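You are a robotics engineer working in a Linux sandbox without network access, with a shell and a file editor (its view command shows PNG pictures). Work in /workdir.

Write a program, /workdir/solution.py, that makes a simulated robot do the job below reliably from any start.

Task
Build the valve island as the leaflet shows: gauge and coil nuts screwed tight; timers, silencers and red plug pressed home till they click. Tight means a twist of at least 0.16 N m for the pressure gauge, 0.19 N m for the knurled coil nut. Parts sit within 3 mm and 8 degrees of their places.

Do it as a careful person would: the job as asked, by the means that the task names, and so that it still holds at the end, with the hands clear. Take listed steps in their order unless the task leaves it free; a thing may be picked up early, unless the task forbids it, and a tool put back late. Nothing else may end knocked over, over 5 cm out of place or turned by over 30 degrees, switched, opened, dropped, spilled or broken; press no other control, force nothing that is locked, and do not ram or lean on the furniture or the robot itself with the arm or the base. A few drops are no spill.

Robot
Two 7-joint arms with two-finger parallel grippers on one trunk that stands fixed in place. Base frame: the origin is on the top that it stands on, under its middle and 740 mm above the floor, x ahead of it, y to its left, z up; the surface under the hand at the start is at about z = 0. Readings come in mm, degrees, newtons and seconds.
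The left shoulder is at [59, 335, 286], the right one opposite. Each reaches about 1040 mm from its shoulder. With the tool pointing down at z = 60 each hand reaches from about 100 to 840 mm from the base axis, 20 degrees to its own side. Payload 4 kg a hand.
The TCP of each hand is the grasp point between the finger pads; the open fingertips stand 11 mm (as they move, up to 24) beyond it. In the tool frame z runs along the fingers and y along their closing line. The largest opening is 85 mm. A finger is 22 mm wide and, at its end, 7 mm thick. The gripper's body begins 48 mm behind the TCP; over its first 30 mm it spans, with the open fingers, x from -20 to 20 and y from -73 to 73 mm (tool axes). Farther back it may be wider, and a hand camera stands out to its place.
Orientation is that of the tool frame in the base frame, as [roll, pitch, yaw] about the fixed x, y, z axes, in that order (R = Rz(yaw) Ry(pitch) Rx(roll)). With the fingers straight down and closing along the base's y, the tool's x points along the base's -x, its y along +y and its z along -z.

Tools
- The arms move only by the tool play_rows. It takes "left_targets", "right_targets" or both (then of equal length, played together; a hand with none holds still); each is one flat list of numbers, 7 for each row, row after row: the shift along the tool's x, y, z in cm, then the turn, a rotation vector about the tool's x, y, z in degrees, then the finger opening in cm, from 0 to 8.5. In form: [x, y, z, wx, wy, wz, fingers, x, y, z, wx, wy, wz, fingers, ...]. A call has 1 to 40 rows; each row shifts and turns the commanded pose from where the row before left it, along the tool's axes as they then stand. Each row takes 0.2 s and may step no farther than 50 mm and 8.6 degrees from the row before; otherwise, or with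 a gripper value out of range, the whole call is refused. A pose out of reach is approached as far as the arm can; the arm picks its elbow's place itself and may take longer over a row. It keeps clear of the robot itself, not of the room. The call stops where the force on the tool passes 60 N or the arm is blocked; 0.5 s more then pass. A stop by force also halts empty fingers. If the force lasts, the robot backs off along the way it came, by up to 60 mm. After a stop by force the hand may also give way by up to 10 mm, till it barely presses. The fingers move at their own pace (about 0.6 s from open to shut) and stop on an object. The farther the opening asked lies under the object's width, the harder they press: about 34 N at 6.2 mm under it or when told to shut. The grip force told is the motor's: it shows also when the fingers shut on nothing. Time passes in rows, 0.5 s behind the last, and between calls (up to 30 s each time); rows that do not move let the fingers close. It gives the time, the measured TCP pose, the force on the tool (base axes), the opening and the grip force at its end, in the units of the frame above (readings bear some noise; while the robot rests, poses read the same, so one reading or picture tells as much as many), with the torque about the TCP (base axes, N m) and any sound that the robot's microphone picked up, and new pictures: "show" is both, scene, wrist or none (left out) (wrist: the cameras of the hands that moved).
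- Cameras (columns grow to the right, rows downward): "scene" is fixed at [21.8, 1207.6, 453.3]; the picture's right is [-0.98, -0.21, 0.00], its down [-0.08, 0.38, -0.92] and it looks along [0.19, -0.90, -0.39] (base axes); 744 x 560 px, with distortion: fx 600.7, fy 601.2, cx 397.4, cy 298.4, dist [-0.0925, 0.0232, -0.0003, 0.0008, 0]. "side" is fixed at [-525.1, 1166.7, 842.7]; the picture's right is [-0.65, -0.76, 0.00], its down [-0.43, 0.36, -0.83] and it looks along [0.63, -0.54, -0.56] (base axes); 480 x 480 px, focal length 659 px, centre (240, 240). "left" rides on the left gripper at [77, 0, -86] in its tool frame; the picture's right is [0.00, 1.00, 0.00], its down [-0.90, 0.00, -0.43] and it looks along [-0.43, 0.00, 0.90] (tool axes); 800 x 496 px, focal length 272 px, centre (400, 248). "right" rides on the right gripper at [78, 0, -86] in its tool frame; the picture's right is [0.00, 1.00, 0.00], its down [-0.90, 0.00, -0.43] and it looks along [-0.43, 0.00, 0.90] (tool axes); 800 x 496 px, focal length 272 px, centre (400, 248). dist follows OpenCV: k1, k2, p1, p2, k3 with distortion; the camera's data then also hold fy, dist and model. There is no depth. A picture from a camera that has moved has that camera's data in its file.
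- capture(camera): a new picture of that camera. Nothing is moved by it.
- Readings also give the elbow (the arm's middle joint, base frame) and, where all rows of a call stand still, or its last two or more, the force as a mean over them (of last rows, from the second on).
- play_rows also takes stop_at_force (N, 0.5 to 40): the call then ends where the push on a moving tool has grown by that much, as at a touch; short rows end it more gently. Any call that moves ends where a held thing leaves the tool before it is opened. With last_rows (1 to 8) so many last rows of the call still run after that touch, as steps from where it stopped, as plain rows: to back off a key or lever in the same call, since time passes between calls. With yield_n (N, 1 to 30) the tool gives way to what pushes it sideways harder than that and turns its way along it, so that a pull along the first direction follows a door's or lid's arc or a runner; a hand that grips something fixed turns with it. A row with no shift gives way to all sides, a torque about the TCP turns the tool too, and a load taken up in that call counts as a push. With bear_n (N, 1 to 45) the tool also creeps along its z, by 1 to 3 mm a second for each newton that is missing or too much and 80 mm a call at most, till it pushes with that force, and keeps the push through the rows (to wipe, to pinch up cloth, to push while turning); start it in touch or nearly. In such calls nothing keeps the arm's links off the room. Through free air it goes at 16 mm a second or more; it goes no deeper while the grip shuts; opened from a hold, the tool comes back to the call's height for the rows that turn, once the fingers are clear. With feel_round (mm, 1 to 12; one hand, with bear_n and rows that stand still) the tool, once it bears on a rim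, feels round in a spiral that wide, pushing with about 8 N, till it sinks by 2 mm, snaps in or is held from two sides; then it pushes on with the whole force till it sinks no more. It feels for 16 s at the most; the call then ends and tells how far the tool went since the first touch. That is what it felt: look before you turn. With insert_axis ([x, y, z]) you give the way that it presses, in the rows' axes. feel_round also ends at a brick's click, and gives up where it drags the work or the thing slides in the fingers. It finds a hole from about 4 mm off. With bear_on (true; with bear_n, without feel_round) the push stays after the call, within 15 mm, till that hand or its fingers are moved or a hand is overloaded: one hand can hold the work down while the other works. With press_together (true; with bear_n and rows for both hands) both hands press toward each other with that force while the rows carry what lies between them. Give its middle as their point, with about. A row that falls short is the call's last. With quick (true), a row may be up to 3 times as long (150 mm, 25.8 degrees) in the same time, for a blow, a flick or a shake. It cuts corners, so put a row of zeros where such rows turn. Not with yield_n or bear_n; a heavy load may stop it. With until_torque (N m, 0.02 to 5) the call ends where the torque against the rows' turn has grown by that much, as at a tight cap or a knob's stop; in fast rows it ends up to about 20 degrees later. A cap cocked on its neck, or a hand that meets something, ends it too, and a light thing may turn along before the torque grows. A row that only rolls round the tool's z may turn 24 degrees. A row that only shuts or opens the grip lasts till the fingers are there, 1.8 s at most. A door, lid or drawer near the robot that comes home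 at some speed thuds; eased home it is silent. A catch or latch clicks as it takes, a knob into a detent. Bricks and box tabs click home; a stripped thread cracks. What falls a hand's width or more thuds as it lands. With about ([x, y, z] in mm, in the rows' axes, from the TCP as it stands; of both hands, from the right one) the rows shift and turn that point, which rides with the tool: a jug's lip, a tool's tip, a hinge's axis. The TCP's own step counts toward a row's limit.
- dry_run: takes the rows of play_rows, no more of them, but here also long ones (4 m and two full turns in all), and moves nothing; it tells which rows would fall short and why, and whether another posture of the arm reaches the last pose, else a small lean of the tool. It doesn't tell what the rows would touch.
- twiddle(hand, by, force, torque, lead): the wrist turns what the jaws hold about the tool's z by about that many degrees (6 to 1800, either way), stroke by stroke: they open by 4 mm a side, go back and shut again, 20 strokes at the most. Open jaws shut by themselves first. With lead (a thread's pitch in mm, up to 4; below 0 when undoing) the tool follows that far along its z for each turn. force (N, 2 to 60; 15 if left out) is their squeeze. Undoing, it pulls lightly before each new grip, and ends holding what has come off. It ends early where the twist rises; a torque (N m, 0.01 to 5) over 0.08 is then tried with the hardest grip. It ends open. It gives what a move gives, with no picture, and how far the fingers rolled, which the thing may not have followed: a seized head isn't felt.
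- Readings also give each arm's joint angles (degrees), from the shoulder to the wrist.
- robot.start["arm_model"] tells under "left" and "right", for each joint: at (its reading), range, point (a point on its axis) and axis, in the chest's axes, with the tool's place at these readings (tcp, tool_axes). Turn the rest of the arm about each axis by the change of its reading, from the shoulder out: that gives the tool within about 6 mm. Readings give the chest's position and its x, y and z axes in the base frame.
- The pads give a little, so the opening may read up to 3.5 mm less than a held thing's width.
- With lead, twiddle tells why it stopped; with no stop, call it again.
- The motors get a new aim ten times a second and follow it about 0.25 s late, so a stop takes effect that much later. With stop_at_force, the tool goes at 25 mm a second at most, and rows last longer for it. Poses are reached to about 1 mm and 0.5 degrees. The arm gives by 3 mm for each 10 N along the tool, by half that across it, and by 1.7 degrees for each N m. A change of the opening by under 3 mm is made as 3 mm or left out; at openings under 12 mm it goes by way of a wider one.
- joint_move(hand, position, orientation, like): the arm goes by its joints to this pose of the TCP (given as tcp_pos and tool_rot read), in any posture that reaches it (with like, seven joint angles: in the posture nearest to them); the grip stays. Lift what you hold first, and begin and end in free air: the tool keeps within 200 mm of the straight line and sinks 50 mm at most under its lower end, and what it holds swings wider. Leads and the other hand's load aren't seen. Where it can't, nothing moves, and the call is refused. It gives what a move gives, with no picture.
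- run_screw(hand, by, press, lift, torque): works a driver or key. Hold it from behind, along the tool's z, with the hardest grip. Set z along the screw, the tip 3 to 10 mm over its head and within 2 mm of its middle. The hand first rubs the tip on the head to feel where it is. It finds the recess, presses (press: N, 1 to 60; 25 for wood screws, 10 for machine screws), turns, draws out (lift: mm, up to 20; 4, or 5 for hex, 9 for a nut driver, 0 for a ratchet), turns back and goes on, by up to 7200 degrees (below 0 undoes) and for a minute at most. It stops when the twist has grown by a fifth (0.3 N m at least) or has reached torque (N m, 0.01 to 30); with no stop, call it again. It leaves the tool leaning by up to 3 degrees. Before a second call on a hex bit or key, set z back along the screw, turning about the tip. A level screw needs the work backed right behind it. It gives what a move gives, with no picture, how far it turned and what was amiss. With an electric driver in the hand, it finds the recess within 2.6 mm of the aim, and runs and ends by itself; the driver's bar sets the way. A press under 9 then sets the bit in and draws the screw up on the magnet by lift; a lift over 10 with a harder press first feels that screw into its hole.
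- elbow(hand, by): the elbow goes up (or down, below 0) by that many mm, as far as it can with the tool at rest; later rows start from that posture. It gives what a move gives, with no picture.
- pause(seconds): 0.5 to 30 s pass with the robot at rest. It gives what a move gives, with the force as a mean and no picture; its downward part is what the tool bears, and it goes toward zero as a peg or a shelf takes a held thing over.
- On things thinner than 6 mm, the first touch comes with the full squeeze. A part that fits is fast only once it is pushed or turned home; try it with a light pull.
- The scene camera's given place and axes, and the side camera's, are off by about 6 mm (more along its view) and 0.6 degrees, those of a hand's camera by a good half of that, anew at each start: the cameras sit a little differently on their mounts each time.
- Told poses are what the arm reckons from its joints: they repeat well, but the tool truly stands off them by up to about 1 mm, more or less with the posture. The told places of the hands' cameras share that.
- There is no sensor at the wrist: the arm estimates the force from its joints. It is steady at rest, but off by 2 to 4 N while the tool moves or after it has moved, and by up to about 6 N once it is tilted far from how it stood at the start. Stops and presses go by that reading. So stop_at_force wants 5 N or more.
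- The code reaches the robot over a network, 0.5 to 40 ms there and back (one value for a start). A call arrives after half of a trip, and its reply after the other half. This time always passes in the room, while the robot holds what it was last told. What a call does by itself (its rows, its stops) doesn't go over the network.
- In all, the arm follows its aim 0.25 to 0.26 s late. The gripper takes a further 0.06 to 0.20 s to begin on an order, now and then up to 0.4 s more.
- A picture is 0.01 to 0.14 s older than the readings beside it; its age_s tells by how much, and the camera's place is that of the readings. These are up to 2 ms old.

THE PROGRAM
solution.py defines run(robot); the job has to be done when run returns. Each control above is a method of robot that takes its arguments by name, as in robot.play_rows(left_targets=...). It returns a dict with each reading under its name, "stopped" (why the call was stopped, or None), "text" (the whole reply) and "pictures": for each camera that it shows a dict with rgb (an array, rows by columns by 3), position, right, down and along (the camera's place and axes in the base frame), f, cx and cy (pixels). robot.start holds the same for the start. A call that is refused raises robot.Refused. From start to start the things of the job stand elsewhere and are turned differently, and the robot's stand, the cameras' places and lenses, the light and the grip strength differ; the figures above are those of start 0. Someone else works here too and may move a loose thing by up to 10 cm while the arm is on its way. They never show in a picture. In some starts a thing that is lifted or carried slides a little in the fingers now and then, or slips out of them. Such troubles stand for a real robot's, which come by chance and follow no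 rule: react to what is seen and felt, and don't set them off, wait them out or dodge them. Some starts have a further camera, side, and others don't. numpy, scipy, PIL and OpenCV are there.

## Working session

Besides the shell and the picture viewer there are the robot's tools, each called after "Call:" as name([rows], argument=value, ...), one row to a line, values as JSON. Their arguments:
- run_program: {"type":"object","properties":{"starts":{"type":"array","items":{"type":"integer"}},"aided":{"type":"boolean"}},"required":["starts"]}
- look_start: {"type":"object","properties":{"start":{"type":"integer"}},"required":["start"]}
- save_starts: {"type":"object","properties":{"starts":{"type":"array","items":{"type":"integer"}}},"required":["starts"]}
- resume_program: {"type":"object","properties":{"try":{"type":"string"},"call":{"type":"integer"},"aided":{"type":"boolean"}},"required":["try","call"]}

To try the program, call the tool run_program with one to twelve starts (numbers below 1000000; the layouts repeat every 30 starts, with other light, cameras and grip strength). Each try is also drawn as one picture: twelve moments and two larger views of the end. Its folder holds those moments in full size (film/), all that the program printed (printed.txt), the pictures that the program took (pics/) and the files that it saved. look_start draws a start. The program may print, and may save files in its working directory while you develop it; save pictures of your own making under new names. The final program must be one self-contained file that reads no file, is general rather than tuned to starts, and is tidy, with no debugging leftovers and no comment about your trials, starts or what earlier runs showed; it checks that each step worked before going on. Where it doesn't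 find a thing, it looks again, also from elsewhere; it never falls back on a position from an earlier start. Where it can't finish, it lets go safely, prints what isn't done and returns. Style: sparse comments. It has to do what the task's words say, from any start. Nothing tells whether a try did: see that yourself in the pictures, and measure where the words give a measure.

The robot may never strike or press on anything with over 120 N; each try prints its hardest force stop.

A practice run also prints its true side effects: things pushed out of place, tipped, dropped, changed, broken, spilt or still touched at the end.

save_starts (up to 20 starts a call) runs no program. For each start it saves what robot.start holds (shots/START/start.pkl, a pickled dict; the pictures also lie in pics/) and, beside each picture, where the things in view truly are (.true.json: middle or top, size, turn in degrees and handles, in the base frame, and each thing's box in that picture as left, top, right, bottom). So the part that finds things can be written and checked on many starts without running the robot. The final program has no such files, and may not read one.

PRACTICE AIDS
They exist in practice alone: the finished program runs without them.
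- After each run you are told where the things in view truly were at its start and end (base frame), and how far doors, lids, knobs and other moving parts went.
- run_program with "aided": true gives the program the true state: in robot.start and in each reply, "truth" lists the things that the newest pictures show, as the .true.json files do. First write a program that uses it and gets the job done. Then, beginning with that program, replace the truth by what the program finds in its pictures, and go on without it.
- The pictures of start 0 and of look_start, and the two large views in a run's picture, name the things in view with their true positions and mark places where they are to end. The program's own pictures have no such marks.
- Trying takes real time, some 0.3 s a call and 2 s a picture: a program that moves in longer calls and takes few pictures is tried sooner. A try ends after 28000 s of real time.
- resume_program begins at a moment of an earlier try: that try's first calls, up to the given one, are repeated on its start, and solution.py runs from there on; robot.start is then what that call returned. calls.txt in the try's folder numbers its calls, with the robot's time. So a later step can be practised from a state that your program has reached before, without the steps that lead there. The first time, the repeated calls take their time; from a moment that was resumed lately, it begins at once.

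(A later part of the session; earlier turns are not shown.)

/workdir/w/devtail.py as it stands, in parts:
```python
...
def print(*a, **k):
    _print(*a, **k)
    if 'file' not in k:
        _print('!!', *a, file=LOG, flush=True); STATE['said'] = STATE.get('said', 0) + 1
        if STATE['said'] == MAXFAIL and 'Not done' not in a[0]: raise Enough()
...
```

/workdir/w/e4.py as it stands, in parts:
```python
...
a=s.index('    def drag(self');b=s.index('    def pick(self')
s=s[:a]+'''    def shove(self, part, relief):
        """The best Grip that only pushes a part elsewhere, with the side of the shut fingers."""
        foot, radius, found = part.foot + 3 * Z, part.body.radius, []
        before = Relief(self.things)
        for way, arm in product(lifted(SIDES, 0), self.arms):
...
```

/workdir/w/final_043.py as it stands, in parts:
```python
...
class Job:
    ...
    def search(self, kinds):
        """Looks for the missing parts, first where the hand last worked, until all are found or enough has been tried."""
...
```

Call:
run_program(starts=[90,91,92,93,94,95,96,97,98,99,148,463], aided=false)

```text
start 90: the program ran to its end; ended at 993 s after 460 calls; force stops 0; side effects: none; picture: runs/043_start90/film.png
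truly, at the start (base frame, mm): black solenoid coil middle [286.0, 396.0, 18.0], turned 81.0 degrees; black solenoid coil middle [414.0, 314.0, 18.0], turned -114.0 degrees; black solenoid coil middle [310.0, 575.0, 18.0], turned -142.0 degrees; bronze silencer middle [127.0, 680.0, 8.0], turned -115.0 degrees; bronze silencer middle [428.0, 603.0, 8.0], turned -15.0 degrees; red blanking plug middle [415.0, 504.0, 7.0], turned 17.0 degrees; pressure gauge middle [376.0, 414.0, 19.0], turned -180.0 degrees; knurled coil nut middle [316.0, 297.0, 7.0], turned -61.0 degrees; yellow cycle timer middle [267.0, 261.0, 15.0], turned 171.0 degrees; knurled coil nut middle [437.0, 243.0, 7.0], turned 24.0 degrees; yellow cycle timer middle [136.0, 229.0, 15.0], turned 105.0 degrees; knurled coil nut middle [90.0, 527.0, 7.0], turned -128.0 degrees; yellow cycle timer middle [208.0, 340.0, 15.0], turned -44.0 degrees; large red gauge cup middle [342.0, 66.0, 38.0], turned -90.0 degrees; leaflet middle [564.0, 515.0, 133.0], turned -90.0 degrees; datum ball middle [342.0, 138.0, 22.0], turned 180.0 degrees
truly, at the end (base frame, mm): black solenoid coil middle [236.0, 459.0, 50.0], turned -90.0 degrees; black solenoid coil middle [237.0, 515.0, 50.0], turned -90.0 degrees; black solenoid coil middle [236.0, 571.0, 50.0], turned -91.0 degrees; bronze silencer middle [167.0, 442.0, 46.0], turned -64.0 degrees; bronze silencer middle [167.0, 588.0, 46.0], turned 149.0 degrees; red blanking plug middle [167.0, 545.0, 37.0], turned -167.0 degrees; pressure gauge middle [167.0, 495.0, 45.0], turned -120.0 degrees; knurled coil nut middle [252.0, 571.0, 75.0], turned 4.0 degrees; yellow cycle timer middle [220.0, 571.0, 67.0], turned -90.0 degrees; knurled coil nut middle [252.0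, 459.0, 75.0], turned -139.0 degrees; yellow cycle timer middle [220.0, 459.0, 67.0], turned 90.0 degrees; knurled coil nut middle [252.0, 515.0, 75.0], turned -139.0 degrees; yellow cycle timer middle [221.0, 515.0, 67.0], turned -90.0 degrees; clamp sleeve middle [264.0, -335.0, 30.0], turned -90.0 degrees; leaflet middle [403.0, -775.0, 133.0], turned -90.0 degrees; blue clamp finger middle [342.0, -329.0, 5.0], turned -90.0 degrees

start 91: the program ran to its end; ended at 1041 s after 447 calls; force stops 0; side effects: none; picture: runs/043_start91/film.png
truly, at the start (base frame, mm): black solenoid coil middle [109.0, 98.0, 18.0], turned 115.0 degrees; black solenoid coil middle [438.0, 30.0, 18.0], turned 177.0 degrees; black solenoid coil middle [449.0, 136.0, 18.0], turned -104.0 degrees; bronze silencer middle [176.0, 344.0, 8.0], turned -68.0 degrees; bronze silencer middle [148.0, 216.0, 8.0], turned 5.0 degrees; red blanking plug middle [336.0, 220.0, 7.0], turned -124.0 degrees; pressure gauge middle [281.0, 447.0, 20.0], turned 179.0 degrees; knurled coil nut middle [178.0, -87.0, 7.0], turned 107.0 degrees; yellow cycle timer middle [368.0, 150.0, 15.0], turned 57.0 degrees; knurled coil nut middle [325.0, 74.0, 7.0], turned 92.0 degrees; yellow cycle timer middle [212.0, 77.0, 15.0], turned -4.0 degrees; knurled coil nut middle [267.0, 30.0, 7.0], turned 166.0 degrees; yellow cycle timer middle [409.0, 296.0, 15.0], turned -26.0 degrees; brass thumb nut middle [392.0, -100.0, 7.0], turned 180.0 degrees; brass anvil middle [331.0, -115.0, 8.0], turned -90.0 degrees; blue riser middle [270.0, -132.0, 32.0], turned -90.0 degrees
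truly, at the end (base frame, mm): black solenoid coil middle [286.0, 215.0, 50.0], turned -90.0 degrees; black solenoid coil middle [287.0, 271.0, 50.0], turned -90.0 degrees; black solenoid coil middle [286.0, 159.0, 50.0], turned -90.0 degrees; bronze silencer middle [217.0, 142.0, 46.0], turned -63.0 degrees; bronze silencer middle [217.0, 288.0, 46.0], turned -138.0 degrees; red blanking plug middle [217.0, 245.0, 37.0], turned -177.0 degrees; pressure gauge middle [217.0, 195.0, 45.0], turned -139.0 degrees; knurled coil nut middle [302.0, 215.0, 75.0], turned 126.0 degrees; yellow cycle timer middle [270.0, 159.0, 67.0], turned 90.0 degrees; knurled coil nut middle [302.0, 271.0, 75.0], turned 50.0 degrees; yellow cycle timer middle [271.0, 271.0, 67.0], turned -90.0 degrees; knurled coil nut middle [302.0, 159.0, 75.0], turned -162.0 degrees; yellow cycle timer middle [270.0, 215.0, 67.0], turned -90.0 degrees; small green gauge cup middle [392.0, -546.0, 38.0], turned -90.0 degrees; clamp sleeve middle [314.0, -580.0, 30.0], turned -90.0 degrees; clamp sleeve middle [314.0, -635.0, 30.0], turned -90.0 degrees
Trying again: the timer isn't where it was seen.
Trying again: the right hand didn't get to its place.

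start 92: the program ran to its end; ended at 867 s after 403 calls; force stops 0; side effects: none; picture: runs/043_start92/film.png
truly, at the start (base frame, mm): black solenoid coil middle [264.0, 320.0, 18.0], turned -17.0 degrees; black solenoid coil middle [424.0, 329.0, 18.0], turned 3.0 degrees; black solenoid coil middle [401.0, 621.0, 18.0], turned 132.0 degrees; bronze silencer middle [336.0, 785.0, 8.0], turned 168.0 degrees; bronze silencer middle [412.0, 448.0, 8.0], turned 33.0 degrees; red blanking plug middle [477.0, 636.0, 7.0], turned 121.0 degrees; pressure gauge middle [143.0, 611.0, 19.0], turned 119.0 degrees; knurled coil nut middle [391.0, 410.0, 7.0], turned 102.0 degrees; yellow cycle timer middle [187.0, 689.0, 15.0], turned 18.0 degrees; knurled coil nut middle [294.0, 403.0, 7.0], turned -110.0 degrees; yellow cycle timer middle [385.0, 541.0, 15.0], turned 175.0 degrees; knurled coil nut middle [114.0, 504.0, 7.0], turned -121.0 degrees; yellow cycle timer middle [218.0, 396.0, 15.0], turned -40.0 degrees; large red gauge cup middle [392.0, 116.0, 38.0], turned -90.0 degrees; grey console deck middle [393.0, -40.0, 5.0], turned -90.0 degrees; leaflet middle [614.0, -40.0, 133.0], turned -90.0 degrees
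truly, at the end (base frame, mm): black solenoid coil middle [286.0, 565.0, 50.0], turned -90.0 degrees; black solenoid coil middle [286.0, 509.0, 50.0], turned -90.0 degrees; black solenoid coil middle [286.0, 621.0, 50.0], turned -90.0 degrees; bronze silencer middle [217.0, 492.0, 46.0], turned -45.0 degrees; bronze silencer middle [217.0, 638.0, 46.0], turned 164.0 degrees; red blanking plug middle [217.0, 595.0, 37.0], turned -160.0 degrees; pressure gauge middle [217.0, 545.0, 45.0], turned -150.0 degrees; knurled coil nut middle [302.0, 621.0, 75.0], turned -157.0 degrees; yellow cycle timer middle [270.0, 565.0, 67.0], turned -90.0 degrees; knurled coil nut middle [302.0, 509.0, 75.0], turned -99.0 degrees; yellow cycle timer middle [270.0, 509.0, 67.0], turned -90.0 degrees; knurled coil nut middle [302.0, 565.0, 75.0], turned -95.0 degrees; yellow cycle timer middle [270.0, 621.0, 67.0], turned -90.0 degrees; leaflet middle [454.0, -725.0, 133.0], turned -90.0 degrees; clamp sleeve middle [314.0, -285.0, 30.0], turned -90.0 degrees

start 93: the program ran to its end; ended at 1023 s after 429 calls; force stops 0; side effects: none; picture: runs/043_start93/film.png
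truly, at the start (base frame, mm): black solenoid coil middle [466.0, -42.0, 18.0], turned -154.0 degrees; black solenoid coil middle [363.0, 265.0, 18.0], turned 125.0 degrees; black solenoid coil middle [348.0, 45.0, 18.0], turned 145.0 degrees; bronze silencer middle [376.0, 184.0, 8.0], turned -143.0 degrees; bronze silencer middle [400.0, 139.0, 8.0], turned -100.0 degrees; red blanking plug middle [328.0, 377.0, 7.0], turned -18.0 degrees; pressure gauge middle [172.0, 241.0, 19.0], turned -76.0 degrees; knurled coil nut middle [334.0, -26.0, 7.0], turned -90.0 degrees; yellow cycle timer middle [94.0, 187.0, 15.0], turned -49.0 degrees; knurled coil nut middle [178.0, 50.0, 7.0], turned 50.0 degrees; yellow cycle timer middle [260.0, 300.0, 15.0], turned -160.0 degrees; knurled coil nut middle [351.0, -107.0, 7.0], turned -89.0 degrees; yellow cycle timer middle [94.0, 82.0, 15.0], turned 75.0 degrees; brass thumb nut middle [392.0, -150.0, 7.0], turned 180.0 degrees; brass anvil middle [331.0, -165.0, 8.0], turned -90.0 degrees; blue riser middle [270.0, -182.0, 32.0], turned -90.0 degrees
truly, at the end (base frame, mm): black solenoid coil middle [286.0, 165.0, 50.0], turned -90.0 degrees; black solenoid coil middle [286.0, 220.0, 50.0], turned -90.0 degrees; black solenoid coil middle [286.0, 109.0, 50.0], turned -90.0 degrees; bronze silencer middle [217.0, 238.0, 46.0], turned -164.0 degrees; bronze silencer middle [217.0, 92.0, 46.0], turned -49.0 degrees; red blanking plug middle [217.0, 195.0, 37.0], turned 163.0 degrees; pressure gauge middle [217.0, 145.0, 45.0], turned -21.0 degrees; knurled coil nut middle [302.0, 109.0, 75.0], turned -133.0 degrees; yellow cycle timer middle [270.0, 109.0, 67.0], turned -90.0 degrees; knurled coil nut middle [302.0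, 165.0, 75.0], turned 52.0 degrees; yellow cycle timer middle [270.0, 165.0, 67.0], turned -90.0 degrees; knurled coil nut middle [302.0, 221.0, 75.0], turned 39.0 degrees; yellow cycle timer middle [270.0, 220.0, 67.0], turned -90.0 degrees; small green gauge cup middle [392.0, -596.0, 38.0], turned -90.0 degrees; clamp sleeve middle [314.0, -630.0, 30.0], turned -90.0 degrees; grey console deck middle [393.0, -440.0, 5.0], turned -90.0 degrees
Trying again: the pressure gauge slipped out of the fingers.

start 94: the program ran to its end; ended at 1007 s after 434 calls; force stops 0; side effects: none; picture: runs/043_start94/film.png
truly, at the start (base frame, mm): black solenoid coil middle [357.0, 200.0, 18.0], turned -12.0 degrees; black solenoid coil middle [102.0, -21.0, 18.0], turned 67.0 degrees; black solenoid coil middle [114.0, 64.0, 18.0], turned 10.0 degrees; bronze silencer middle [416.0, 414.0, 8.0], turned 52.0 degrees; bronze silencer middle [225.0, 431.0, 8.0], turned 180.0 degrees; red blanking plug middle [350.0, 119.0, 7.0], turned 22.0 degrees; pressure gauge middle [217.0, 347.0, 19.0], turned 75.0 degrees; knurled coil nut middle [298.0, 139.0, 7.0], turned 36.0 degrees; yellow cycle timer middle [271.0, 9.0, 15.0], turned -121.0 degrees; knurled coil nut middle [351.0, -20.0, 7.0], turned 102.0 degrees; yellow cycle timer middle [203.0, 40.0, 15.0], turned -174.0 degrees; knurled coil nut middle [289.0, 291.0, 7.0], turned 91.0 degrees; yellow cycle timer middle [98.0, 229.0, 15.0], turned 24.0 degrees; brass thumb nut middle [342.0, -100.0, 7.0], turned 180.0 degrees; brass anvil middle [281.0, -115.0, 8.0], turned -90.0 degrees; leaflet middle [564.0, 215.0, 133.0], turned -90.0 degrees
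truly, at the end (base frame, mm): black solenoid coil middle [236.0, 271.0, 50.0], turned -90.0 degrees; black solenoid coil middle [236.0, 215.0, 50.0], turned -90.0 degrees; black solenoid coil middle [236.0, 159.0, 50.0], turned -89.0 degrees; bronze silencer middle [167.0, 142.0, 46.0], turned -48.0 degrees; bronze silencer middle [167.0, 288.0, 46.0], turned 81.0 degrees; red blanking plug middle [167.0, 245.0, 37.0], turned -131.0 degrees; pressure gauge middle [167.0, 195.0, 45.0], turned -46.0 degrees; knurled coil nut middle [252.0, 159.0, 75.0], turned 48.0 degrees; yellow cycle timer middle [220.0, 159.0, 67.0], turned -91.0 degrees; knurled coil nut middle [252.0, 215.0, 75.0], turned 55.0 degrees; yellow cycle timer middle [220.0, 215.0, 67.0], turned -91.0 degrees; knurled coil nut middle [252.0, 271.0, 75.0], turned 14.0 degrees; yellow cycle timer middle [221.0, 271.0, 67.0], turned 90.0 degrees; small green gauge cup middle [342.0, -546.0, 38.0], turned -90.0 degrees; clamp sleeve middle [264.0, -580.0, 30.0], turned -90.0 degrees; leaflet middle [564.0, -390.0, 133.0], turned -90.0 degrees

start 95: the program ran to its end; ended at 1158 s after 506 calls; force stops 0; side effects: none; picture: runs/043_start95/film.png
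truly, at the start (base frame, mm): black solenoid coil middle [121.0, 231.0, 18.0], turned -69.0 degrees; black solenoid coil middle [256.0, -37.0, 18.0], turned 131.0 degrees; black solenoid coil middle [394.0, 265.0, 18.0], turned 81.0 degrees; bronze silencer middle [344.0, 139.0, 8.0], turned -113.0 degrees; bronze silencer middle [135.0, 385.0, 8.0], turned 30.0 degrees; red blanking plug middle [150.0, 157.0, 7.0], turned -179.0 degrees; pressure gauge middle [156.0, 318.0, 19.0], turned 11.0 degrees; knurled coil nut middle [166.0, -20.0, 7.0], turned 145.0 degrees; yellow cycle timer middle [127.0, 101.0, 15.0], turned -124.0 degrees; knurled coil nut middle [346.0, 38.0, 7.0], turned -173.0 degrees; yellow cycle timer middle [459.0, 92.0, 15.0], turned -125.0 degrees; knurled coil nut middle [408.0, 167.0, 7.0], turned 32.0 degrees; yellow cycle timer middle [413.0, -40.0, 15.0], turned 11.0 degrees; brass thumb nut middle [392.0, -150.0, 7.0], turned 180.0 degrees; leaflet middle [605.0, 183.0, 133.0], turned -90.0 degrees; brass anvil middle [331.0, -165.0, 8.0], turned -90.0 degrees
truly, at the end (base frame, mm): black solenoid coil middle [286.0, 165.0, 50.0], turned -90.0 degrees; black solenoid coil middle [286.0, 109.0, 50.0], turned -90.0 degrees; black solenoid coil middle [286.0, 221.0, 50.0], turned -90.0 degrees; bronze silencer middle [217.0, 238.0, 46.0], turned -160.0 degrees; bronze silencer middle [217.0, 92.0, 46.0], turned -136.0 degrees; red blanking plug middle [217.0, 195.0, 37.0], turned -126.0 degrees; pressure gauge middle [217.0, 145.0, 45.0], turned 124.0 degrees; knurled coil nut middle [302.0, 165.0, 75.0], turned 89.0 degrees; yellow cycle timer middle [270.0, 221.0, 67.0], turned -90.0 degrees; knurled coil nut middle [302.0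, 109.0, 75.0], turned -155.0 degrees; yellow cycle timer middle [270.0, 165.0, 67.0], turned -90.0 degrees; knurled coil nut middle [302.0, 221.0, 75.0], turned 95.0 degrees; yellow cycle timer middle [270.0, 109.0, 67.0], turned 90.0 degrees; small green gauge cup middle [392.0, -596.0, 38.0], turned -90.0 degrees; clamp sleeve middle [314.0, -630.0, 30.0], turned -90.0 degrees; grey console deck middle [393.0, -440.0, 5.0], turned -90.0 degrees
Trying again: the pressure gauge can't be reached: the fingers met something.
Trying again: the red plug isn't between the fingers.

start 96: the program ran to its end; ended at 1032 s after 442 calls; force stops 0; side effects: none; picture: runs/043_start96/film.png
truly, at the start (base frame, mm): black solenoid coil middle [239.0, 12.0, 18.0], turned -31.0 degrees; black solenoid coil middle [106.0, 131.0, 18.0], turned 9.0 degrees; black solenoid coil middle [84.0, 244.0, 18.0], turned 69.0 degrees; bronze silencer middle [369.0, 356.0, 8.0], turned 69.0 degrees; bronze silencer middle [326.0, 334.0, 8.0], turned -103.0 degrees; red blanking plug middle [408.0, 219.0, 7.0], turned -11.0 degrees; pressure gauge middle [325.0, 229.0, 19.0], turned 84.0 degrees; knurled coil nut middle [281.0, 105.0, 7.0], turned -104.0 degrees; yellow cycle timer middle [143.0, -49.0, 15.0], turned 13.0 degrees; knurled coil nut middle [306.0, 38.0, 7.0], turned 74.0 degrees; yellow cycle timer middle [297.0, 169.0, 15.0], turned -93.0 degrees; knurled coil nut middle [173.0, 52.0, 7.0], turned 145.0 degrees; yellow cycle timer middle [368.0, 143.0, 15.0], turned -113.0 degrees; brass thumb nut middle [342.0, -100.0, 7.0], turned 180.0 degrees; leaflet middle [564.0, 215.0, 133.0], turned -90.0 degrees; brass anvil middle [281.0, -115.0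, 8.0], turned -90.0 degrees
truly, at the end (base frame, mm): black solenoid coil middle [236.0, 159.0, 50.0], turned -90.0 degrees; black solenoid coil middle [236.0, 271.0, 50.0], turned -90.0 degrees; black solenoid coil middle [236.0, 215.0, 50.0], turned -90.0 degrees; bronze silencer middle [167.0, 288.0, 46.0], turned 58.0 degrees; bronze silencer middle [167.0, 142.0, 46.0], turned 21.0 degrees; red blanking plug middle [167.0, 245.0, 37.0], turned -80.0 degrees; pressure gauge middle [167.0, 195.0, 45.0], turned 84.0 degrees; knurled coil nut middle [252.0, 271.0, 75.0], turned -116.0 degrees; yellow cycle timer middle [220.0, 271.0, 67.0], turned 90.0 degrees; knurled coil nut middle [252.0, 159.0, 75.0], turned 92.0 degrees; yellow cycle timer middle [220.0, 215.0, 67.0], turned -89.0 degrees; knurled coil nut middle [252.0, 215.0, 75.0], turned -93.0 degrees; yellow cycle timer middle [220.0, 159.0, 67.0], turned -90.0 degrees; small green gauge cup middle [342.0, -546.0, 38.0], turned -90.0 degrees; clamp sleeve middle [264.0, -580.0, 30.0], turned -90.0 degrees; leaflet middle [564.0, -390.0, 133.0], turned -90.0 degrees

start 97: the program ran to its end; ended at 847 s after 372 calls; force stops 0; side effects: none; picture: runs/043_start97/film.png
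truly, at the start (base frame, mm): black solenoid coil middle [383.0, 604.0, 18.0], turned -27.0 degrees; black solenoid coil middle [197.0, 417.0, 18.0], turned -127.0 degrees; black solenoid coil middle [404.0, 437.0, 18.0], turned -105.0 degrees; bronze silencer middle [454.0, 577.0, 8.0], turned -129.0 degrees; bronze silencer middle [156.0, 788.0, 8.0], turned 24.0 degrees; red blanking plug middle [124.0, 602.0, 7.0], turned -121.0 degrees; pressure gauge middle [325.0, 691.0, 20.0], turned -1.0 degrees; knurled coil nut middle [161.0, 254.0, 7.0], turned 172.0 degrees; yellow cycle timer middle [298.0, 309.0, 15.0], turned 154.0 degrees; knurled coil nut middle [176.0, 596.0, 7.0], turned -68.0 degrees; yellow cycle timer middle [386.0, 506.0, 15.0], turned -162.0 degrees; knurled coil nut middle [23.0, 417.0, 7.0], turned -1.0 degrees; yellow cycle timer middle [301.0, 409.0, 15.0], turned 77.0 degrees; leaflet middle [594.0, 550.0, 133.0], turned -91.0 degrees; large red gauge cup middle [392.0, 116.0, 38.0], turned -90.0 degrees; grey console deck middle [393.0, -40.0, 5.0], turned -90.0 degrees
truly, at the end (base frame, mm): black solenoid coil middle [286.0, 621.0, 50.0], turned -90.0 degrees; black solenoid coil middle [286.0, 565.0, 50.0], turned -90.0 degrees; black solenoid coil middle [287.0, 509.0, 50.0], turned -90.0 degrees; bronze silencer middle [217.0, 492.0, 46.0], turned -79.0 degrees; bronze silencer middle [217.0, 638.0, 46.0], turned 136.0 degrees; red blanking plug middle [217.0, 595.0, 37.0], turned 138.0 degrees; pressure gauge middle [217.0, 545.0, 45.0], turned 40.0 degrees; knurled coil nut middle [302.0, 565.0, 75.0], turned 171.0 degrees; yellow cycle timer middle [270.0, 565.0, 67.0], turned -90.0 degrees; knurled coil nut middle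 [302.0, 509.0, 75.0], turned 140.0 degrees; yellow cycle timer middle [270.0, 621.0, 67.0], turned -90.0 degrees; knurled coil nut middle [302.0, 621.0, 75.0], turned -2.0 degrees; yellow cycle timer middle [271.0, 509.0, 67.0], turned 90.0 degrees; leaflet middle [453.0, -725.0, 133.0], turned -90.0 degrees; clamp sleeve middle [314.0, -285.0, 30.0], turned -90.0 degrees

start 98: the program ran to its end; ended at 1093 s after 479 calls; force stops 0; side effects: none; picture: runs/043_start98/film.png
truly, at the start (base frame, mm): black solenoid coil middle [442.0, 266.0, 18.0], turned 85.0 degrees; black solenoid coil middle [474.0, -77.0, 18.0], turned -177.0 degrees; black solenoid coil middle [449.0, 85.0, 18.0], turned -136.0 degrees; bronze silencer middle [178.0, 397.0, 8.0], turned -139.0 degrees; bronze silencer middle [344.0, 183.0, 8.0], turned -107.0 degrees; red blanking plug middle [467.0, 374.0, 7.0], turned 164.0 degrees; pressure gauge middle [130.0, 264.0, 19.0], turned 170.0 degrees; knurled coil nut middle [130.0, 185.0, 7.0], turned -62.0 degrees; yellow cycle timer middle [113.0, -52.0, 15.0], turned -37.0 degrees; knurled coil nut middle [372.0, -30.0, 7.0], turned -158.0 degrees; yellow cycle timer middle [245.0, -22.0, 15.0], turned 6.0 degrees; knurled coil nut middle [402.0, 154.0, 7.0], turned -59.0 degrees; yellow cycle timer middle [97.0, 127.0, 15.0], turned 5.0 degrees; leaflet middle [614.0, 165.0, 133.0], turned -90.0 degrees; brass thumb nut middle [392.0, -150.0, 7.0], turned 180.0 degrees; brass anvil middle [331.0, -165.0, 8.0], turned -90.0 degrees
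truly, at the end (base frame, mm): black solenoid coil middle [286.0, 221.0, 50.0], turned -91.0 degrees; black solenoid coil middle [286.0, 165.0, 50.0], turned -90.0 degrees; black solenoid coil middle [286.0, 109.0, 50.0], turned -90.0 degrees; bronze silencer middle [217.0, 238.0, 46.0], turned -129.0 degrees; bronze silencer middle [217.0, 92.0, 46.0], turned -55.0 degrees; red blanking plug middle [217.0, 195.0, 37.0], turned 168.0 degrees; pressure gauge middle [217.0, 145.0, 45.0], turned -116.0 degrees; knurled coil nut middle [302.0, 165.0, 75.0], turned -46.0 degrees; yellow cycle timer middle [270.0, 165.0, 67.0], turned -90.0 degrees; knurled coil nut middle [302.0, 221.0, 75.0], turned -143.0 degrees; yellow cycle timer middle [270.0, 109.0, 67.0], turned 90.0 degrees; knurled coil nut middle [302.0, 109.0, 75.0], turned 0.0 degrees; yellow cycle timer middle [271.0, 221.0, 67.0], turned 90.0 degrees; small green gauge cup middle [392.0, -596.0, 38.0], turned -90.0 degrees; clamp sleeve middle [314.0, -630.0, 30.0], turned -90.0 degrees; grey console deck middle [393.0, -440.0, 5.0], turned -90.0 degrees
Trying again: the coil isn't where it was seen.
Trying again: the coil slipped out of the fingers.
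Trying again: the coil slipped out of the fingers.
Trying again: the right hand didn't get to its place.
Trying again: the right hand didn't get to its place.
Trying again: the coil isn't where it was seen.

start 99: the program ran to its end; ended at 870 s after 383 calls; force stops 0; side effects: none; picture: runs/043_start99/film.png
truly, at the start (base frame, mm): black solenoid coil middle [302.0, 435.0, 18.0], turned 140.0 degrees; black solenoid coil middle [130.0, 713.0, 18.0], turned 153.0 degrees; black solenoid coil middle [445.0, 516.0, 18.0], turned -5.0 degrees; bronze silencer middle [487.0, 635.0, 8.0], turned 112.0 degrees; bronze silencer middle [346.0, 628.0, 8.0], turned -54.0 degrees; red blanking plug middle [453.0, 759.0, 7.0], turned 4.0 degrees; pressure gauge middle [222.0, 792.0, 19.0], turned 32.0 degrees; knurled coil nut middle [227.0, 323.0, 7.0], turned -14.0 degrees; yellow cycle timer middle [165.0, 439.0, 15.0], turned 26.0 degrees; knurled coil nut middle [389.0, 473.0, 7.0], turned -117.0 degrees; yellow cycle timer middle [117.0, 602.0, 15.0], turned -29.0 degrees; knurled coil nut middle [382.0, 315.0, 7.0], turned 43.0 degrees; yellow cycle timer middle [254.0, 261.0, 15.0], turned -98.0 degrees; large red gauge cup middle [392.0, 116.0, 38.0], turned -90.0 degrees; grey console deck middle [393.0, -40.0, 5.0], turned -90.0 degrees; leaflet middle [614.0, -40.0, 133.0], turned -90.0 degrees
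truly, at the end (base frame, mm): black solenoid coil middle [286.0, 565.0, 50.0], turned -89.0 degrees; black solenoid coil middle [286.0, 620.0, 50.0], turned -90.0 degrees; black solenoid coil middle [287.0, 509.0, 50.0], turned -90.0 degrees; bronze silencer middle [217.0, 492.0, 46.0], turned -68.0 degrees; bronze silencer middle [217.0, 638.0, 46.0], turned 163.0 degrees; red blanking plug middle [217.0, 595.0, 37.0], turned 172.0 degrees; pressure gauge middle [217.0, 545.0, 45.0], turned 136.0 degrees; knurled coil nut middle [302.0, 509.0, 75.0], turned 81.0 degrees; yellow cycle timer middle [270.0, 509.0, 67.0], turned -90.0 degrees; knurled coil nut middle [302.0, 621.0, 75.0], turned -129.0 degrees; yellow cycle timer middle [270.0, 620.0, 67.0], turned 90.0 degrees; knurled coil nut middle [302.0, 565.0, 75.0], turned -27.0 degrees; yellow cycle timer middle [270.0, 564.0, 67.0], turned -90.0 degrees; leaflet middle [453.0, -725.0, 133.0], turned -90.0 degrees; clamp sleeve middle [314.0, -285.0, 30.0], turned -90.0 degrees

start 148: the program ran to its end; ended at 1056 s after 440 calls; force stops 0; side effects: none; picture: runs/043_start148/film.png
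truly, at the start (base frame, mm): black solenoid coil middle [114.0, 235.0, 18.0], turned -48.0 degrees; black solenoid coil middle [349.0, 262.0, 18.0], turned 165.0 degrees; black solenoid coil middle [360.0, 443.0, 18.0], turned 108.0 degrees; bronze silencer middle [287.0, 458.0, 8.0], turned -74.0 degrees; bronze silencer middle [241.0, 435.0, 8.0], turned -22.0 degrees; red blanking plug middle [423.0, 245.0, 7.0], turned 12.0 degrees; pressure gauge middle [301.0, 341.0, 20.0], turned 1.0 degrees; knurled coil nut middle [97.0, 63.0, 7.0], turned 14.0 degrees; yellow cycle timer middle [357.0, 114.0, 15.0], turned -169.0 degrees; knurled coil nut middle [136.0, 110.0, 7.0], turned 76.0 degrees; yellow cycle timer middle [416.0, 109.0, 15.0], turned -4.0 degrees; knurled coil nut middle [338.0, 178.0, 7.0], turned -46.0 degrees; yellow cycle timer middle [214.0, 13.0, 15.0], turned -5.0 degrees; brass thumb nut middle [342.0, -100.0, 7.0], turned 180.0 degrees; leaflet middle [559.0, 231.0, 133.0], turned -89.0 degrees; brass anvil middle [281.0, -115.0, 8.0], turned -90.0 degrees
truly, at the end (base frame, mm): black solenoid coil middle [236.0, 159.0, 50.0], turned -90.0 degrees; black solenoid coil middle [236.0, 271.0, 50.0], turned -91.0 degrees; black solenoid coil middle [236.0, 215.0, 50.0], turned -91.0 degrees; bronze silencer middle [167.0, 142.0, 46.0], turned -58.0 degrees; bronze silencer middle [167.0, 288.0, 46.0], turned 48.0 degrees; red blanking plug middle [167.0, 245.0, 37.0], turned -109.0 degrees; pressure gauge middle [167.0, 195.0, 45.0], turned 176.0 degrees; knurled coil nut middle [252.0, 215.0, 75.0], turned 179.0 degrees; yellow cycle timer middle [220.0, 159.0, 67.0], turned -90.0 degrees; knurled coil nut middle [252.0, 271.0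, 75.0], turned 151.0 degrees; yellow cycle timer middle [220.0, 271.0, 67.0], turned 90.0 degrees; knurled coil nut middle [252.0, 159.0, 75.0], turned 30.0 degrees; yellow cycle timer middle [220.0, 215.0, 67.0], turned -90.0 degrees; small green gauge cup middle [342.0, -546.0, 38.0], turned -90.0 degrees; clamp sleeve middle [264.0, -580.0, 30.0], turned -90.0 degrees; leaflet middle [564.0, -390.0, 133.0], turned -90.0 degrees

start 463: the program ran to its end; ended at 1202 s after 496 calls; force stops 0; side effects: none; picture: runs/043_start463/film.png
truly, at the start (base frame, mm): black solenoid coil middle [393.0, 192.0, 18.0], turned 11.0 degrees; black solenoid coil middle [241.0, -12.0, 18.0], turned -147.0 degrees; black solenoid coil middle [408.0, 390.0, 18.0], turned 28.0 degrees; bronze silencer middle [169.0, 340.0, 8.0], turned -41.0 degrees; bronze silencer middle [138.0, 302.0, 8.0], turned 86.0 degrees; red blanking plug middle [174.0, 94.0, 7.0], turned 175.0 degrees; pressure gauge middle [119.0, 119.0, 19.0], turned -48.0 degrees; knurled coil nut middle [84.0, 200.0, 7.0], turned 93.0 degrees; yellow cycle timer middle [288.0, 112.0, 15.0], turned 63.0 degrees; knurled coil nut middle [398.0, 111.0, 7.0], turned -55.0 degrees; yellow cycle timer middle [395.0, 5.0, 15.0], turned 67.0 degrees; knurled coil nut middle [287.0, 252.0, 7.0], turned 156.0 degrees; yellow cycle timer middle [57.0, 90.0, 15.0], turned -80.0 degrees; brass thumb nut middle [342.0, -100.0, 7.0], turned 180.0 degrees; brass anvil middle [281.0, -115.0, 8.0], turned -90.0 degrees; datum ball middle [342.0, -162.0, 22.0], turned 180.0 degrees
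truly, at the end (base frame, mm): black solenoid coil middle [236.0, 159.0, 50.0], turned -90.0 degrees; black solenoid coil middle [236.0, 271.0, 50.0], turned -90.0 degrees; black solenoid coil middle [236.0, 215.0, 50.0], turned -91.0 degrees; bronze silencer middle [167.0, 288.0, 46.0], turned 58.0 degrees; bronze silencer middle [167.0, 142.0, 46.0], turned -73.0 degrees; red blanking plug middle [167.0, 245.0, 37.0], turned -130.0 degrees; pressure gauge middle [167.0, 195.0, 45.0], turned -33.0 degrees; knurled coil nut middle [252.0, 215.0, 75.0], turned 95.0 degrees; yellow cycle timer middle [220.0, 271.0, 67.0], turned 90.0 degrees; knurled coil nut middle [252.0, 159.0, 75.0], turned -126.0 degrees; yellow cycle timer middle [220.0, 159.0, 67.0], turned 90.0 degrees; knurled coil nut middle [252.0, 271.0, 75.0], turned 129.0 degrees; yellow cycle timer middle [220.0, 215.0, 67.0], turned 90.0 degrees; small green gauge cup middle [342.0, -546.0, 38.0], turned -90.0 degrees; clamp sleeve middle [264.0, -580.0, 30.0], turned -90.0 degrees; leaflet middle [564.0, -390.0, 133.0], turned -90.0 degrees
```

View /workdir/runs/043_start463/film.png

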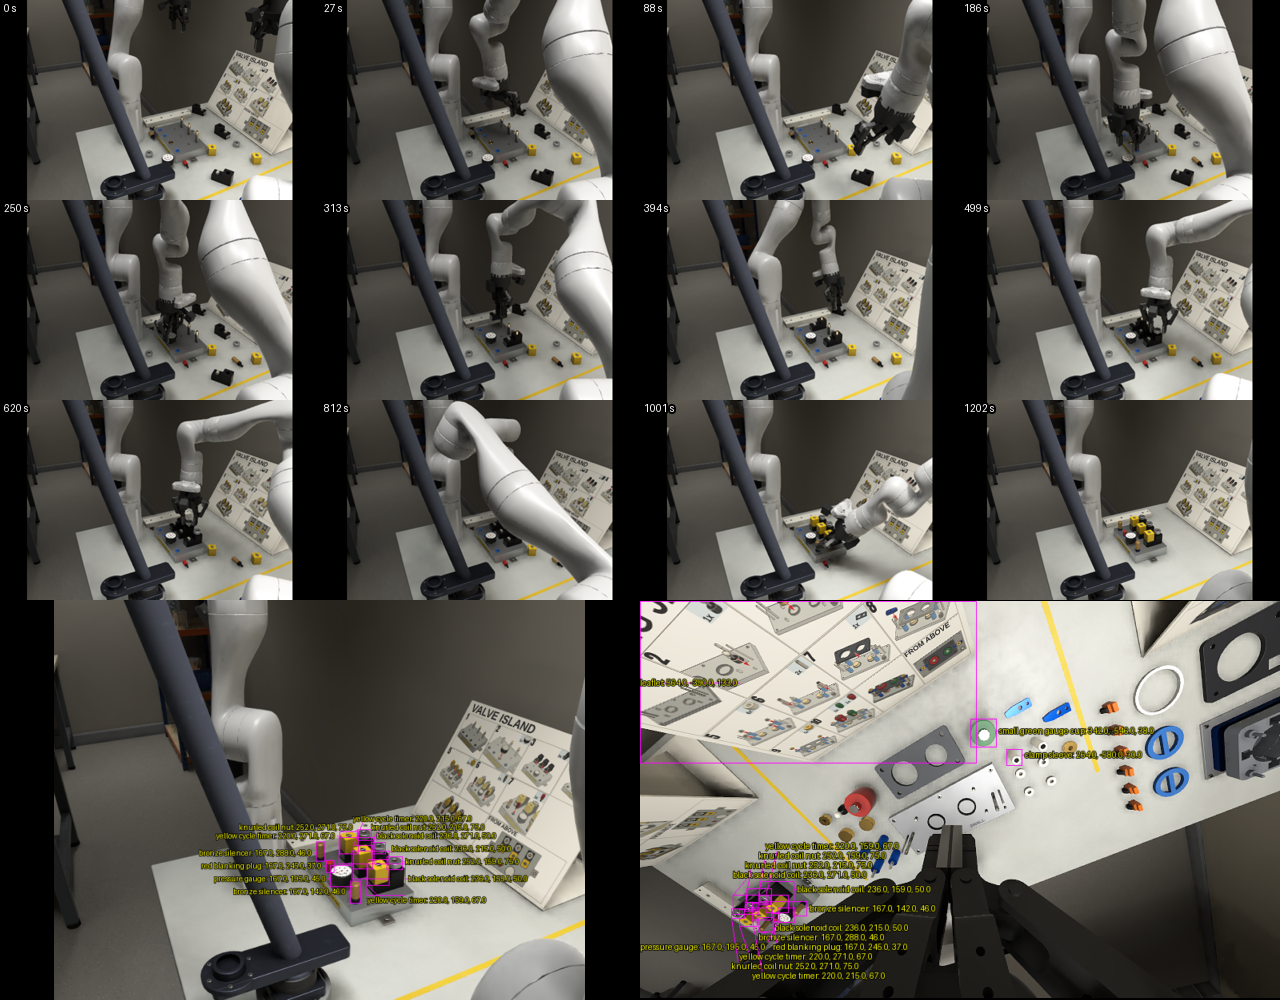

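```bash
cd /workdir; grep -l -i crack runs/03[5-9]*/log.txt runs/04*/log.txt; ls runs/043_start463; head -5 runs/043_start463/calls.txt | cut -c1-300; grep -h 'heard' runs/03[5-9]*/log.txt runs/04*/log.txt | sed -E 's/.*heard: *//' | cut -c1-30 | sort | uniq -c | sort -rn | head
```

```text
calls.txt
film
film.png
pics
printed.txt
solution.py
1 3.8 s play_rows
2 6.2 s play_rows
3 6.2 s capture
4 9.3 s play_rows
5 9.3 s capture
    170 snap
     66 snap STOP the force on the too
      6 thud STOP the held thing left 
      4 snap STOP it sank and bears ag
```

```bash
cd /workdir
python - <<'EOF'
import glob,re,numpy as np
out={'gauge':[], 'nut':[]}
for f in sorted(glob.glob('runs/03[5-9]*/log.txt')+glob.glob('runs/04*/log.txt')):
    kind=None; cur=[]
    def flush():
        global cur
        if cur and kind: out[kind].append((max(c[0] for c in cur),cur[-1][1],f[5:-8],len(cur)))
        cur=[]
    for l in open(f):
        if l.startswith('pick'):
            flush(); kind='gauge' if 'gauge' in l else 'nut' if 'nut' in l else None
        if l.startswith('stroke') and 'LAST' in l:
            t=eval(re.search(r'\[.*?\]',l).group()); ff=float(l.split(']')[1].split()[0]); cur.append((abs(t[2]),ff))
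    flush()
for k,v in out.items():
    v.sort(); a=np.array([x[:2] for x in v]); print(k,len(v),np.percentile(a[:,0],[0,2,10,50,90,100]),np.percentile(a[:,1],[0,10,50,90,100])); print(v[:8])
EOF
```

```text
gauge 40 [0.02   0.1604 0.258  0.55   0.833  1.08  ] [26.4  27.79 33.75 39.35 42.3 ]
[(0.02, 26.4, '035_start55', 1), (0.2, 29.1, '037_start65', 1), (0.23, 35.0, '037_start67', 1), (0.24, 30.6, '042_start84', 1), (0.26, 27.9, '042_start86', 1), (0.29, 28.8, '037_start104', 1), (0.31, 27.8, '038_start73', 1), (0.34, 34.6, '037_start77', 1)]
nut 120 [0.     0.0138 0.06   0.19   0.373  0.74  ] [26.4  27.89 34.5  40.14 42.7 ]
[(0.0, 35.9, '037_start67', 1), (0.01, 29.7, '042_start85', 1), (0.01, 33.9, '035_start49', 1), (0.02, 27.0, '038_start74', 1), (0.02, 33.6, '035_start49', 1), (0.02, 36.6, '035_start48', 1), (0.03, 36.5, '035_start48', 1), (0.04, 30.7, '042_start84', 1)]
```

```bash
cd /workdir && cat w/x_probe.py w/x_tight.py; diff <(sed -n '/def screw_home/,/def mount/p' w/src_031/70_job.py) <(sed -n '/def screw_home/,/def mount/p' src/70_job.py); grep -h -i 'probe' runs/031*/log.txt | head -60
```

```text
MAXFAIL = 9
_screw = Job.screw_home
def _probe(self, kind, seat, left):
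    r = _screw(self, kind, seat, left)
    def yaw():
        t = self.robot.capture(camera=self.arm.side).get('truth') or []
        return [o['yaw'] for o in t if length(np.array(o['centre'][:2]) - seat[:2, 3]) < 3 and kind.name.split()[-1] in o['name']]
    a = yaw(); _screw(self, kind, seat, -700); log('PROBE', kind.name, seat[1, 3].round(), a, yaw())
    return r
Job.screw_home = _probe
RESUME=('024_start9', 229)
def _run(robot):
    job = Job(robot); note("begin", job); st = job.station; arm = job.arm
    for part in [p for p in st.fitted if p.kind.thread][:3]:
        kind, seat = part.kind, part.pose
        c = seat[:3, 3]
        def yaws():
            t2 = robot.capture(camera=arm.side).get('truth') or []
            return [o['yaw'] for o in t2 if length(np.array(o['centre'][:2]) - seat[:2, 3]) < 3]
        def said(): return [x[:90] for x in arm.last['text'].split('\n') if not x.startswith(('left', 'right', 'chest', 't:', 'truth'))]
        width, axial = kind.widths[0], kind.grasps[kind.grasps[:, 2, 2] < -0.99]
        st.fitted.remove(part)
        start, room = job.strokes((shifted(seat, Z) @ kind.twins[:, None] @ axial).reshape(-1, 4, 4), width, seat[:3, 3])
        st.fitted.append(part)
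        start = turned(start, Z, -room / 2 + 30, seat[:3, 3])
        arm.opening = width + 10
        job.travel(shifted(start, 35 * Z)); arm.go(start, 5, stop_at_force=12)
        def show(tag):
            log('X', kind.name, tag, 'F', arm.reading('finger_force'), yaws())
        def stroke(deg, step, shut=0):
            arm.opening = width + 10; arm.go(start); arm.opening = shut
            ang = np.linspace(0, deg, int(np.ceil(abs(deg) / step)) + 1)
            arm.play(turned(arm.aim, Z, -ang, c), quick=step > 8.5); F = arm.reading('finger_force')
            arm.set_fingers(width + 10); return F
        show('begin')
        for under in (3, 5, 5.5, 6, width):
            stroke(-45, 8)
            F = stroke(90, 8, width - under); log('X', kind.name, 'under', under, 'force', F, yaws())
        for k in range(2):
            stroke(150, 8); show('more')
        stroke(-45, 8)
        for k in range(5):
            F = stroke(150, 8, width - 3); log('X', kind.name, 'light', F, yaws())
        stroke(90, 8)
        arm.go(start); arm.set_fingers(0)
        for a in [*range(2, 46, 3), *range(41, -20, -3)]:
            arm.play([turned(start, Z, a, c)] * 3); log('Y', kind.name, a, arm.reading('wrist_torque')[2], arm.reading('grip_width'), yaws() if kind is NUT else '')
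        arm.set_fingers(width + 10); arm.shift(55 * Z)
6,8c6,10
<         arm, pitch, centre = self.arm, kind.thread[0], seat[:3, 3]
<         width, axial = kind.widths[0], kind.grasps[kind.grasps[:, 2, 2] < -0.85]
<         start, room = self.strokes((shifted(seat, Z) @ kind.twins[:, None] @ axial).reshape(-1, 4, 4), width, centre)
---
>         pitch, centre, width = kind.thread[0], seat[:3, 3], kind.widths[0]
>         tools = (shifted(seat, Z) @ kind.twins[:, None] @ kind.grasps[kind.fitting & (kind.grasps[:, 2, 2] < -0.85)]).reshape(-1, 4, 4)
>         plans = {arm: self.strokes(arm, tools, width, centre) for arm in self.arms}
>         arm = max(self.arms, key=lambda arm: min(plans[arm][1], 90) + (arm is self.arm))
>         start, room = plans[arm]
10a13
>         self.use(arm)
13c16
<             arm.travel(shifted(start, 35 * Z), Relief(self.station.things + [Thing(kind.body, shifted(seat, kind.entry * Z))]))
---
>             self.travel(shifted(start, 35 * Z))
PROBE pressure gauge 196.00 [-138.0] [-138.0]
PROBE coil nut 159.00 [-143.0] [-144.0]
PROBE coil nut 215.00 [-129.0] [-129.0]
PROBE coil nut 271.00 [-157.0] [-158.0]
PROBE pressure gauge 195.00 [90.0] [90.0]
PROBE coil nut 215.00 [-39.0] [-40.0]
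PROBE coil nut 159.00 [102.0] [101.0]
PROBE coil nut 271.00 [61.0] [60.0]
PROBE pressure gauge 195.00 [140.0] [140.0]
PROBE coil nut 159.00 [111.0] [110.0]
PROBE coil nut 271.00 [136.0] [135.0]
PROBE coil nut 215.00 [-112.0] [-113.0]
PROBE pressure gauge 545.00 [86.0] [86.0]
PROBE coil nut 621.00 [146.0] [145.0]
PROBE coil nut 565.00 [-58.0] [-59.0]
PROBE coil nut 509.00 [173.0] [172.0]
PROBE pressure gauge 145.00 [-116.0] [-116.0]
PROBE coil nut 109.00 [-69.0] [-70.0]
PROBE coil nut 165.00 [-139.0] [-140.0]
PROBE coil nut 221.00 [-87.0] [-88.0]
PROBE pressure gauge 495.00 [94.0] [94.0]
PROBE coil nut 571.00 [158.0] [157.0]
PROBE coil nut 515.00 [-57.0] [-58.0]
PROBE pressure gauge 195.00 [-34.0] [-34.0]
PROBE coil nut 214.00 [-9.0] [-10.0]
PROBE coil nut 159.00 [64.0] [63.0]
PROBE coil nut 271.00 [83.0] [82.0]
PROBE pressure gauge 545.00 [-115.0] [-115.0]
PROBE coil nut 509.00 [20.0] [19.0]
PROBE coil nut 565.00 [92.0] [91.0]
PROBE coil nut 621.00 [-57.0] [-58.0]
PROBE pressure gauge 195.00 [-101.0] [-101.0]
PROBE coil nut 159.00 [-63.0] [-64.0]
PROBE coil nut 215.00 [-24.0] [-25.0]
PROBE coil nut 271.00 [-107.0] [-108.0]
PROBE pressure gauge 545.00 [-124.0] [-124.0]
PROBE coil nut 565.00 [-132.0] [-133.0]
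PROBE coil nut 621.00 [-28.0] [-29.0]
PROBE coil nut 509.00 [-46.0] [-47.0]
PROBE pressure gauge 545.00 [29.0] [29.0]
PROBE coil nut 621.00 [-20.0] [-20.0]
PROBE coil nut 509.00 [-29.0] [-30.0]
PROBE coil nut 565.00 [-135.0] [-135.0]
PROBE pressure gauge 195.00 [-79.0] [-79.0]
PROBE coil nut 159.00 [32.0] [31.0]
PROBE coil nut 271.00 [-59.0] [-60.0]
PROBE coil nut 215.00 [63.0] [62.0]
```

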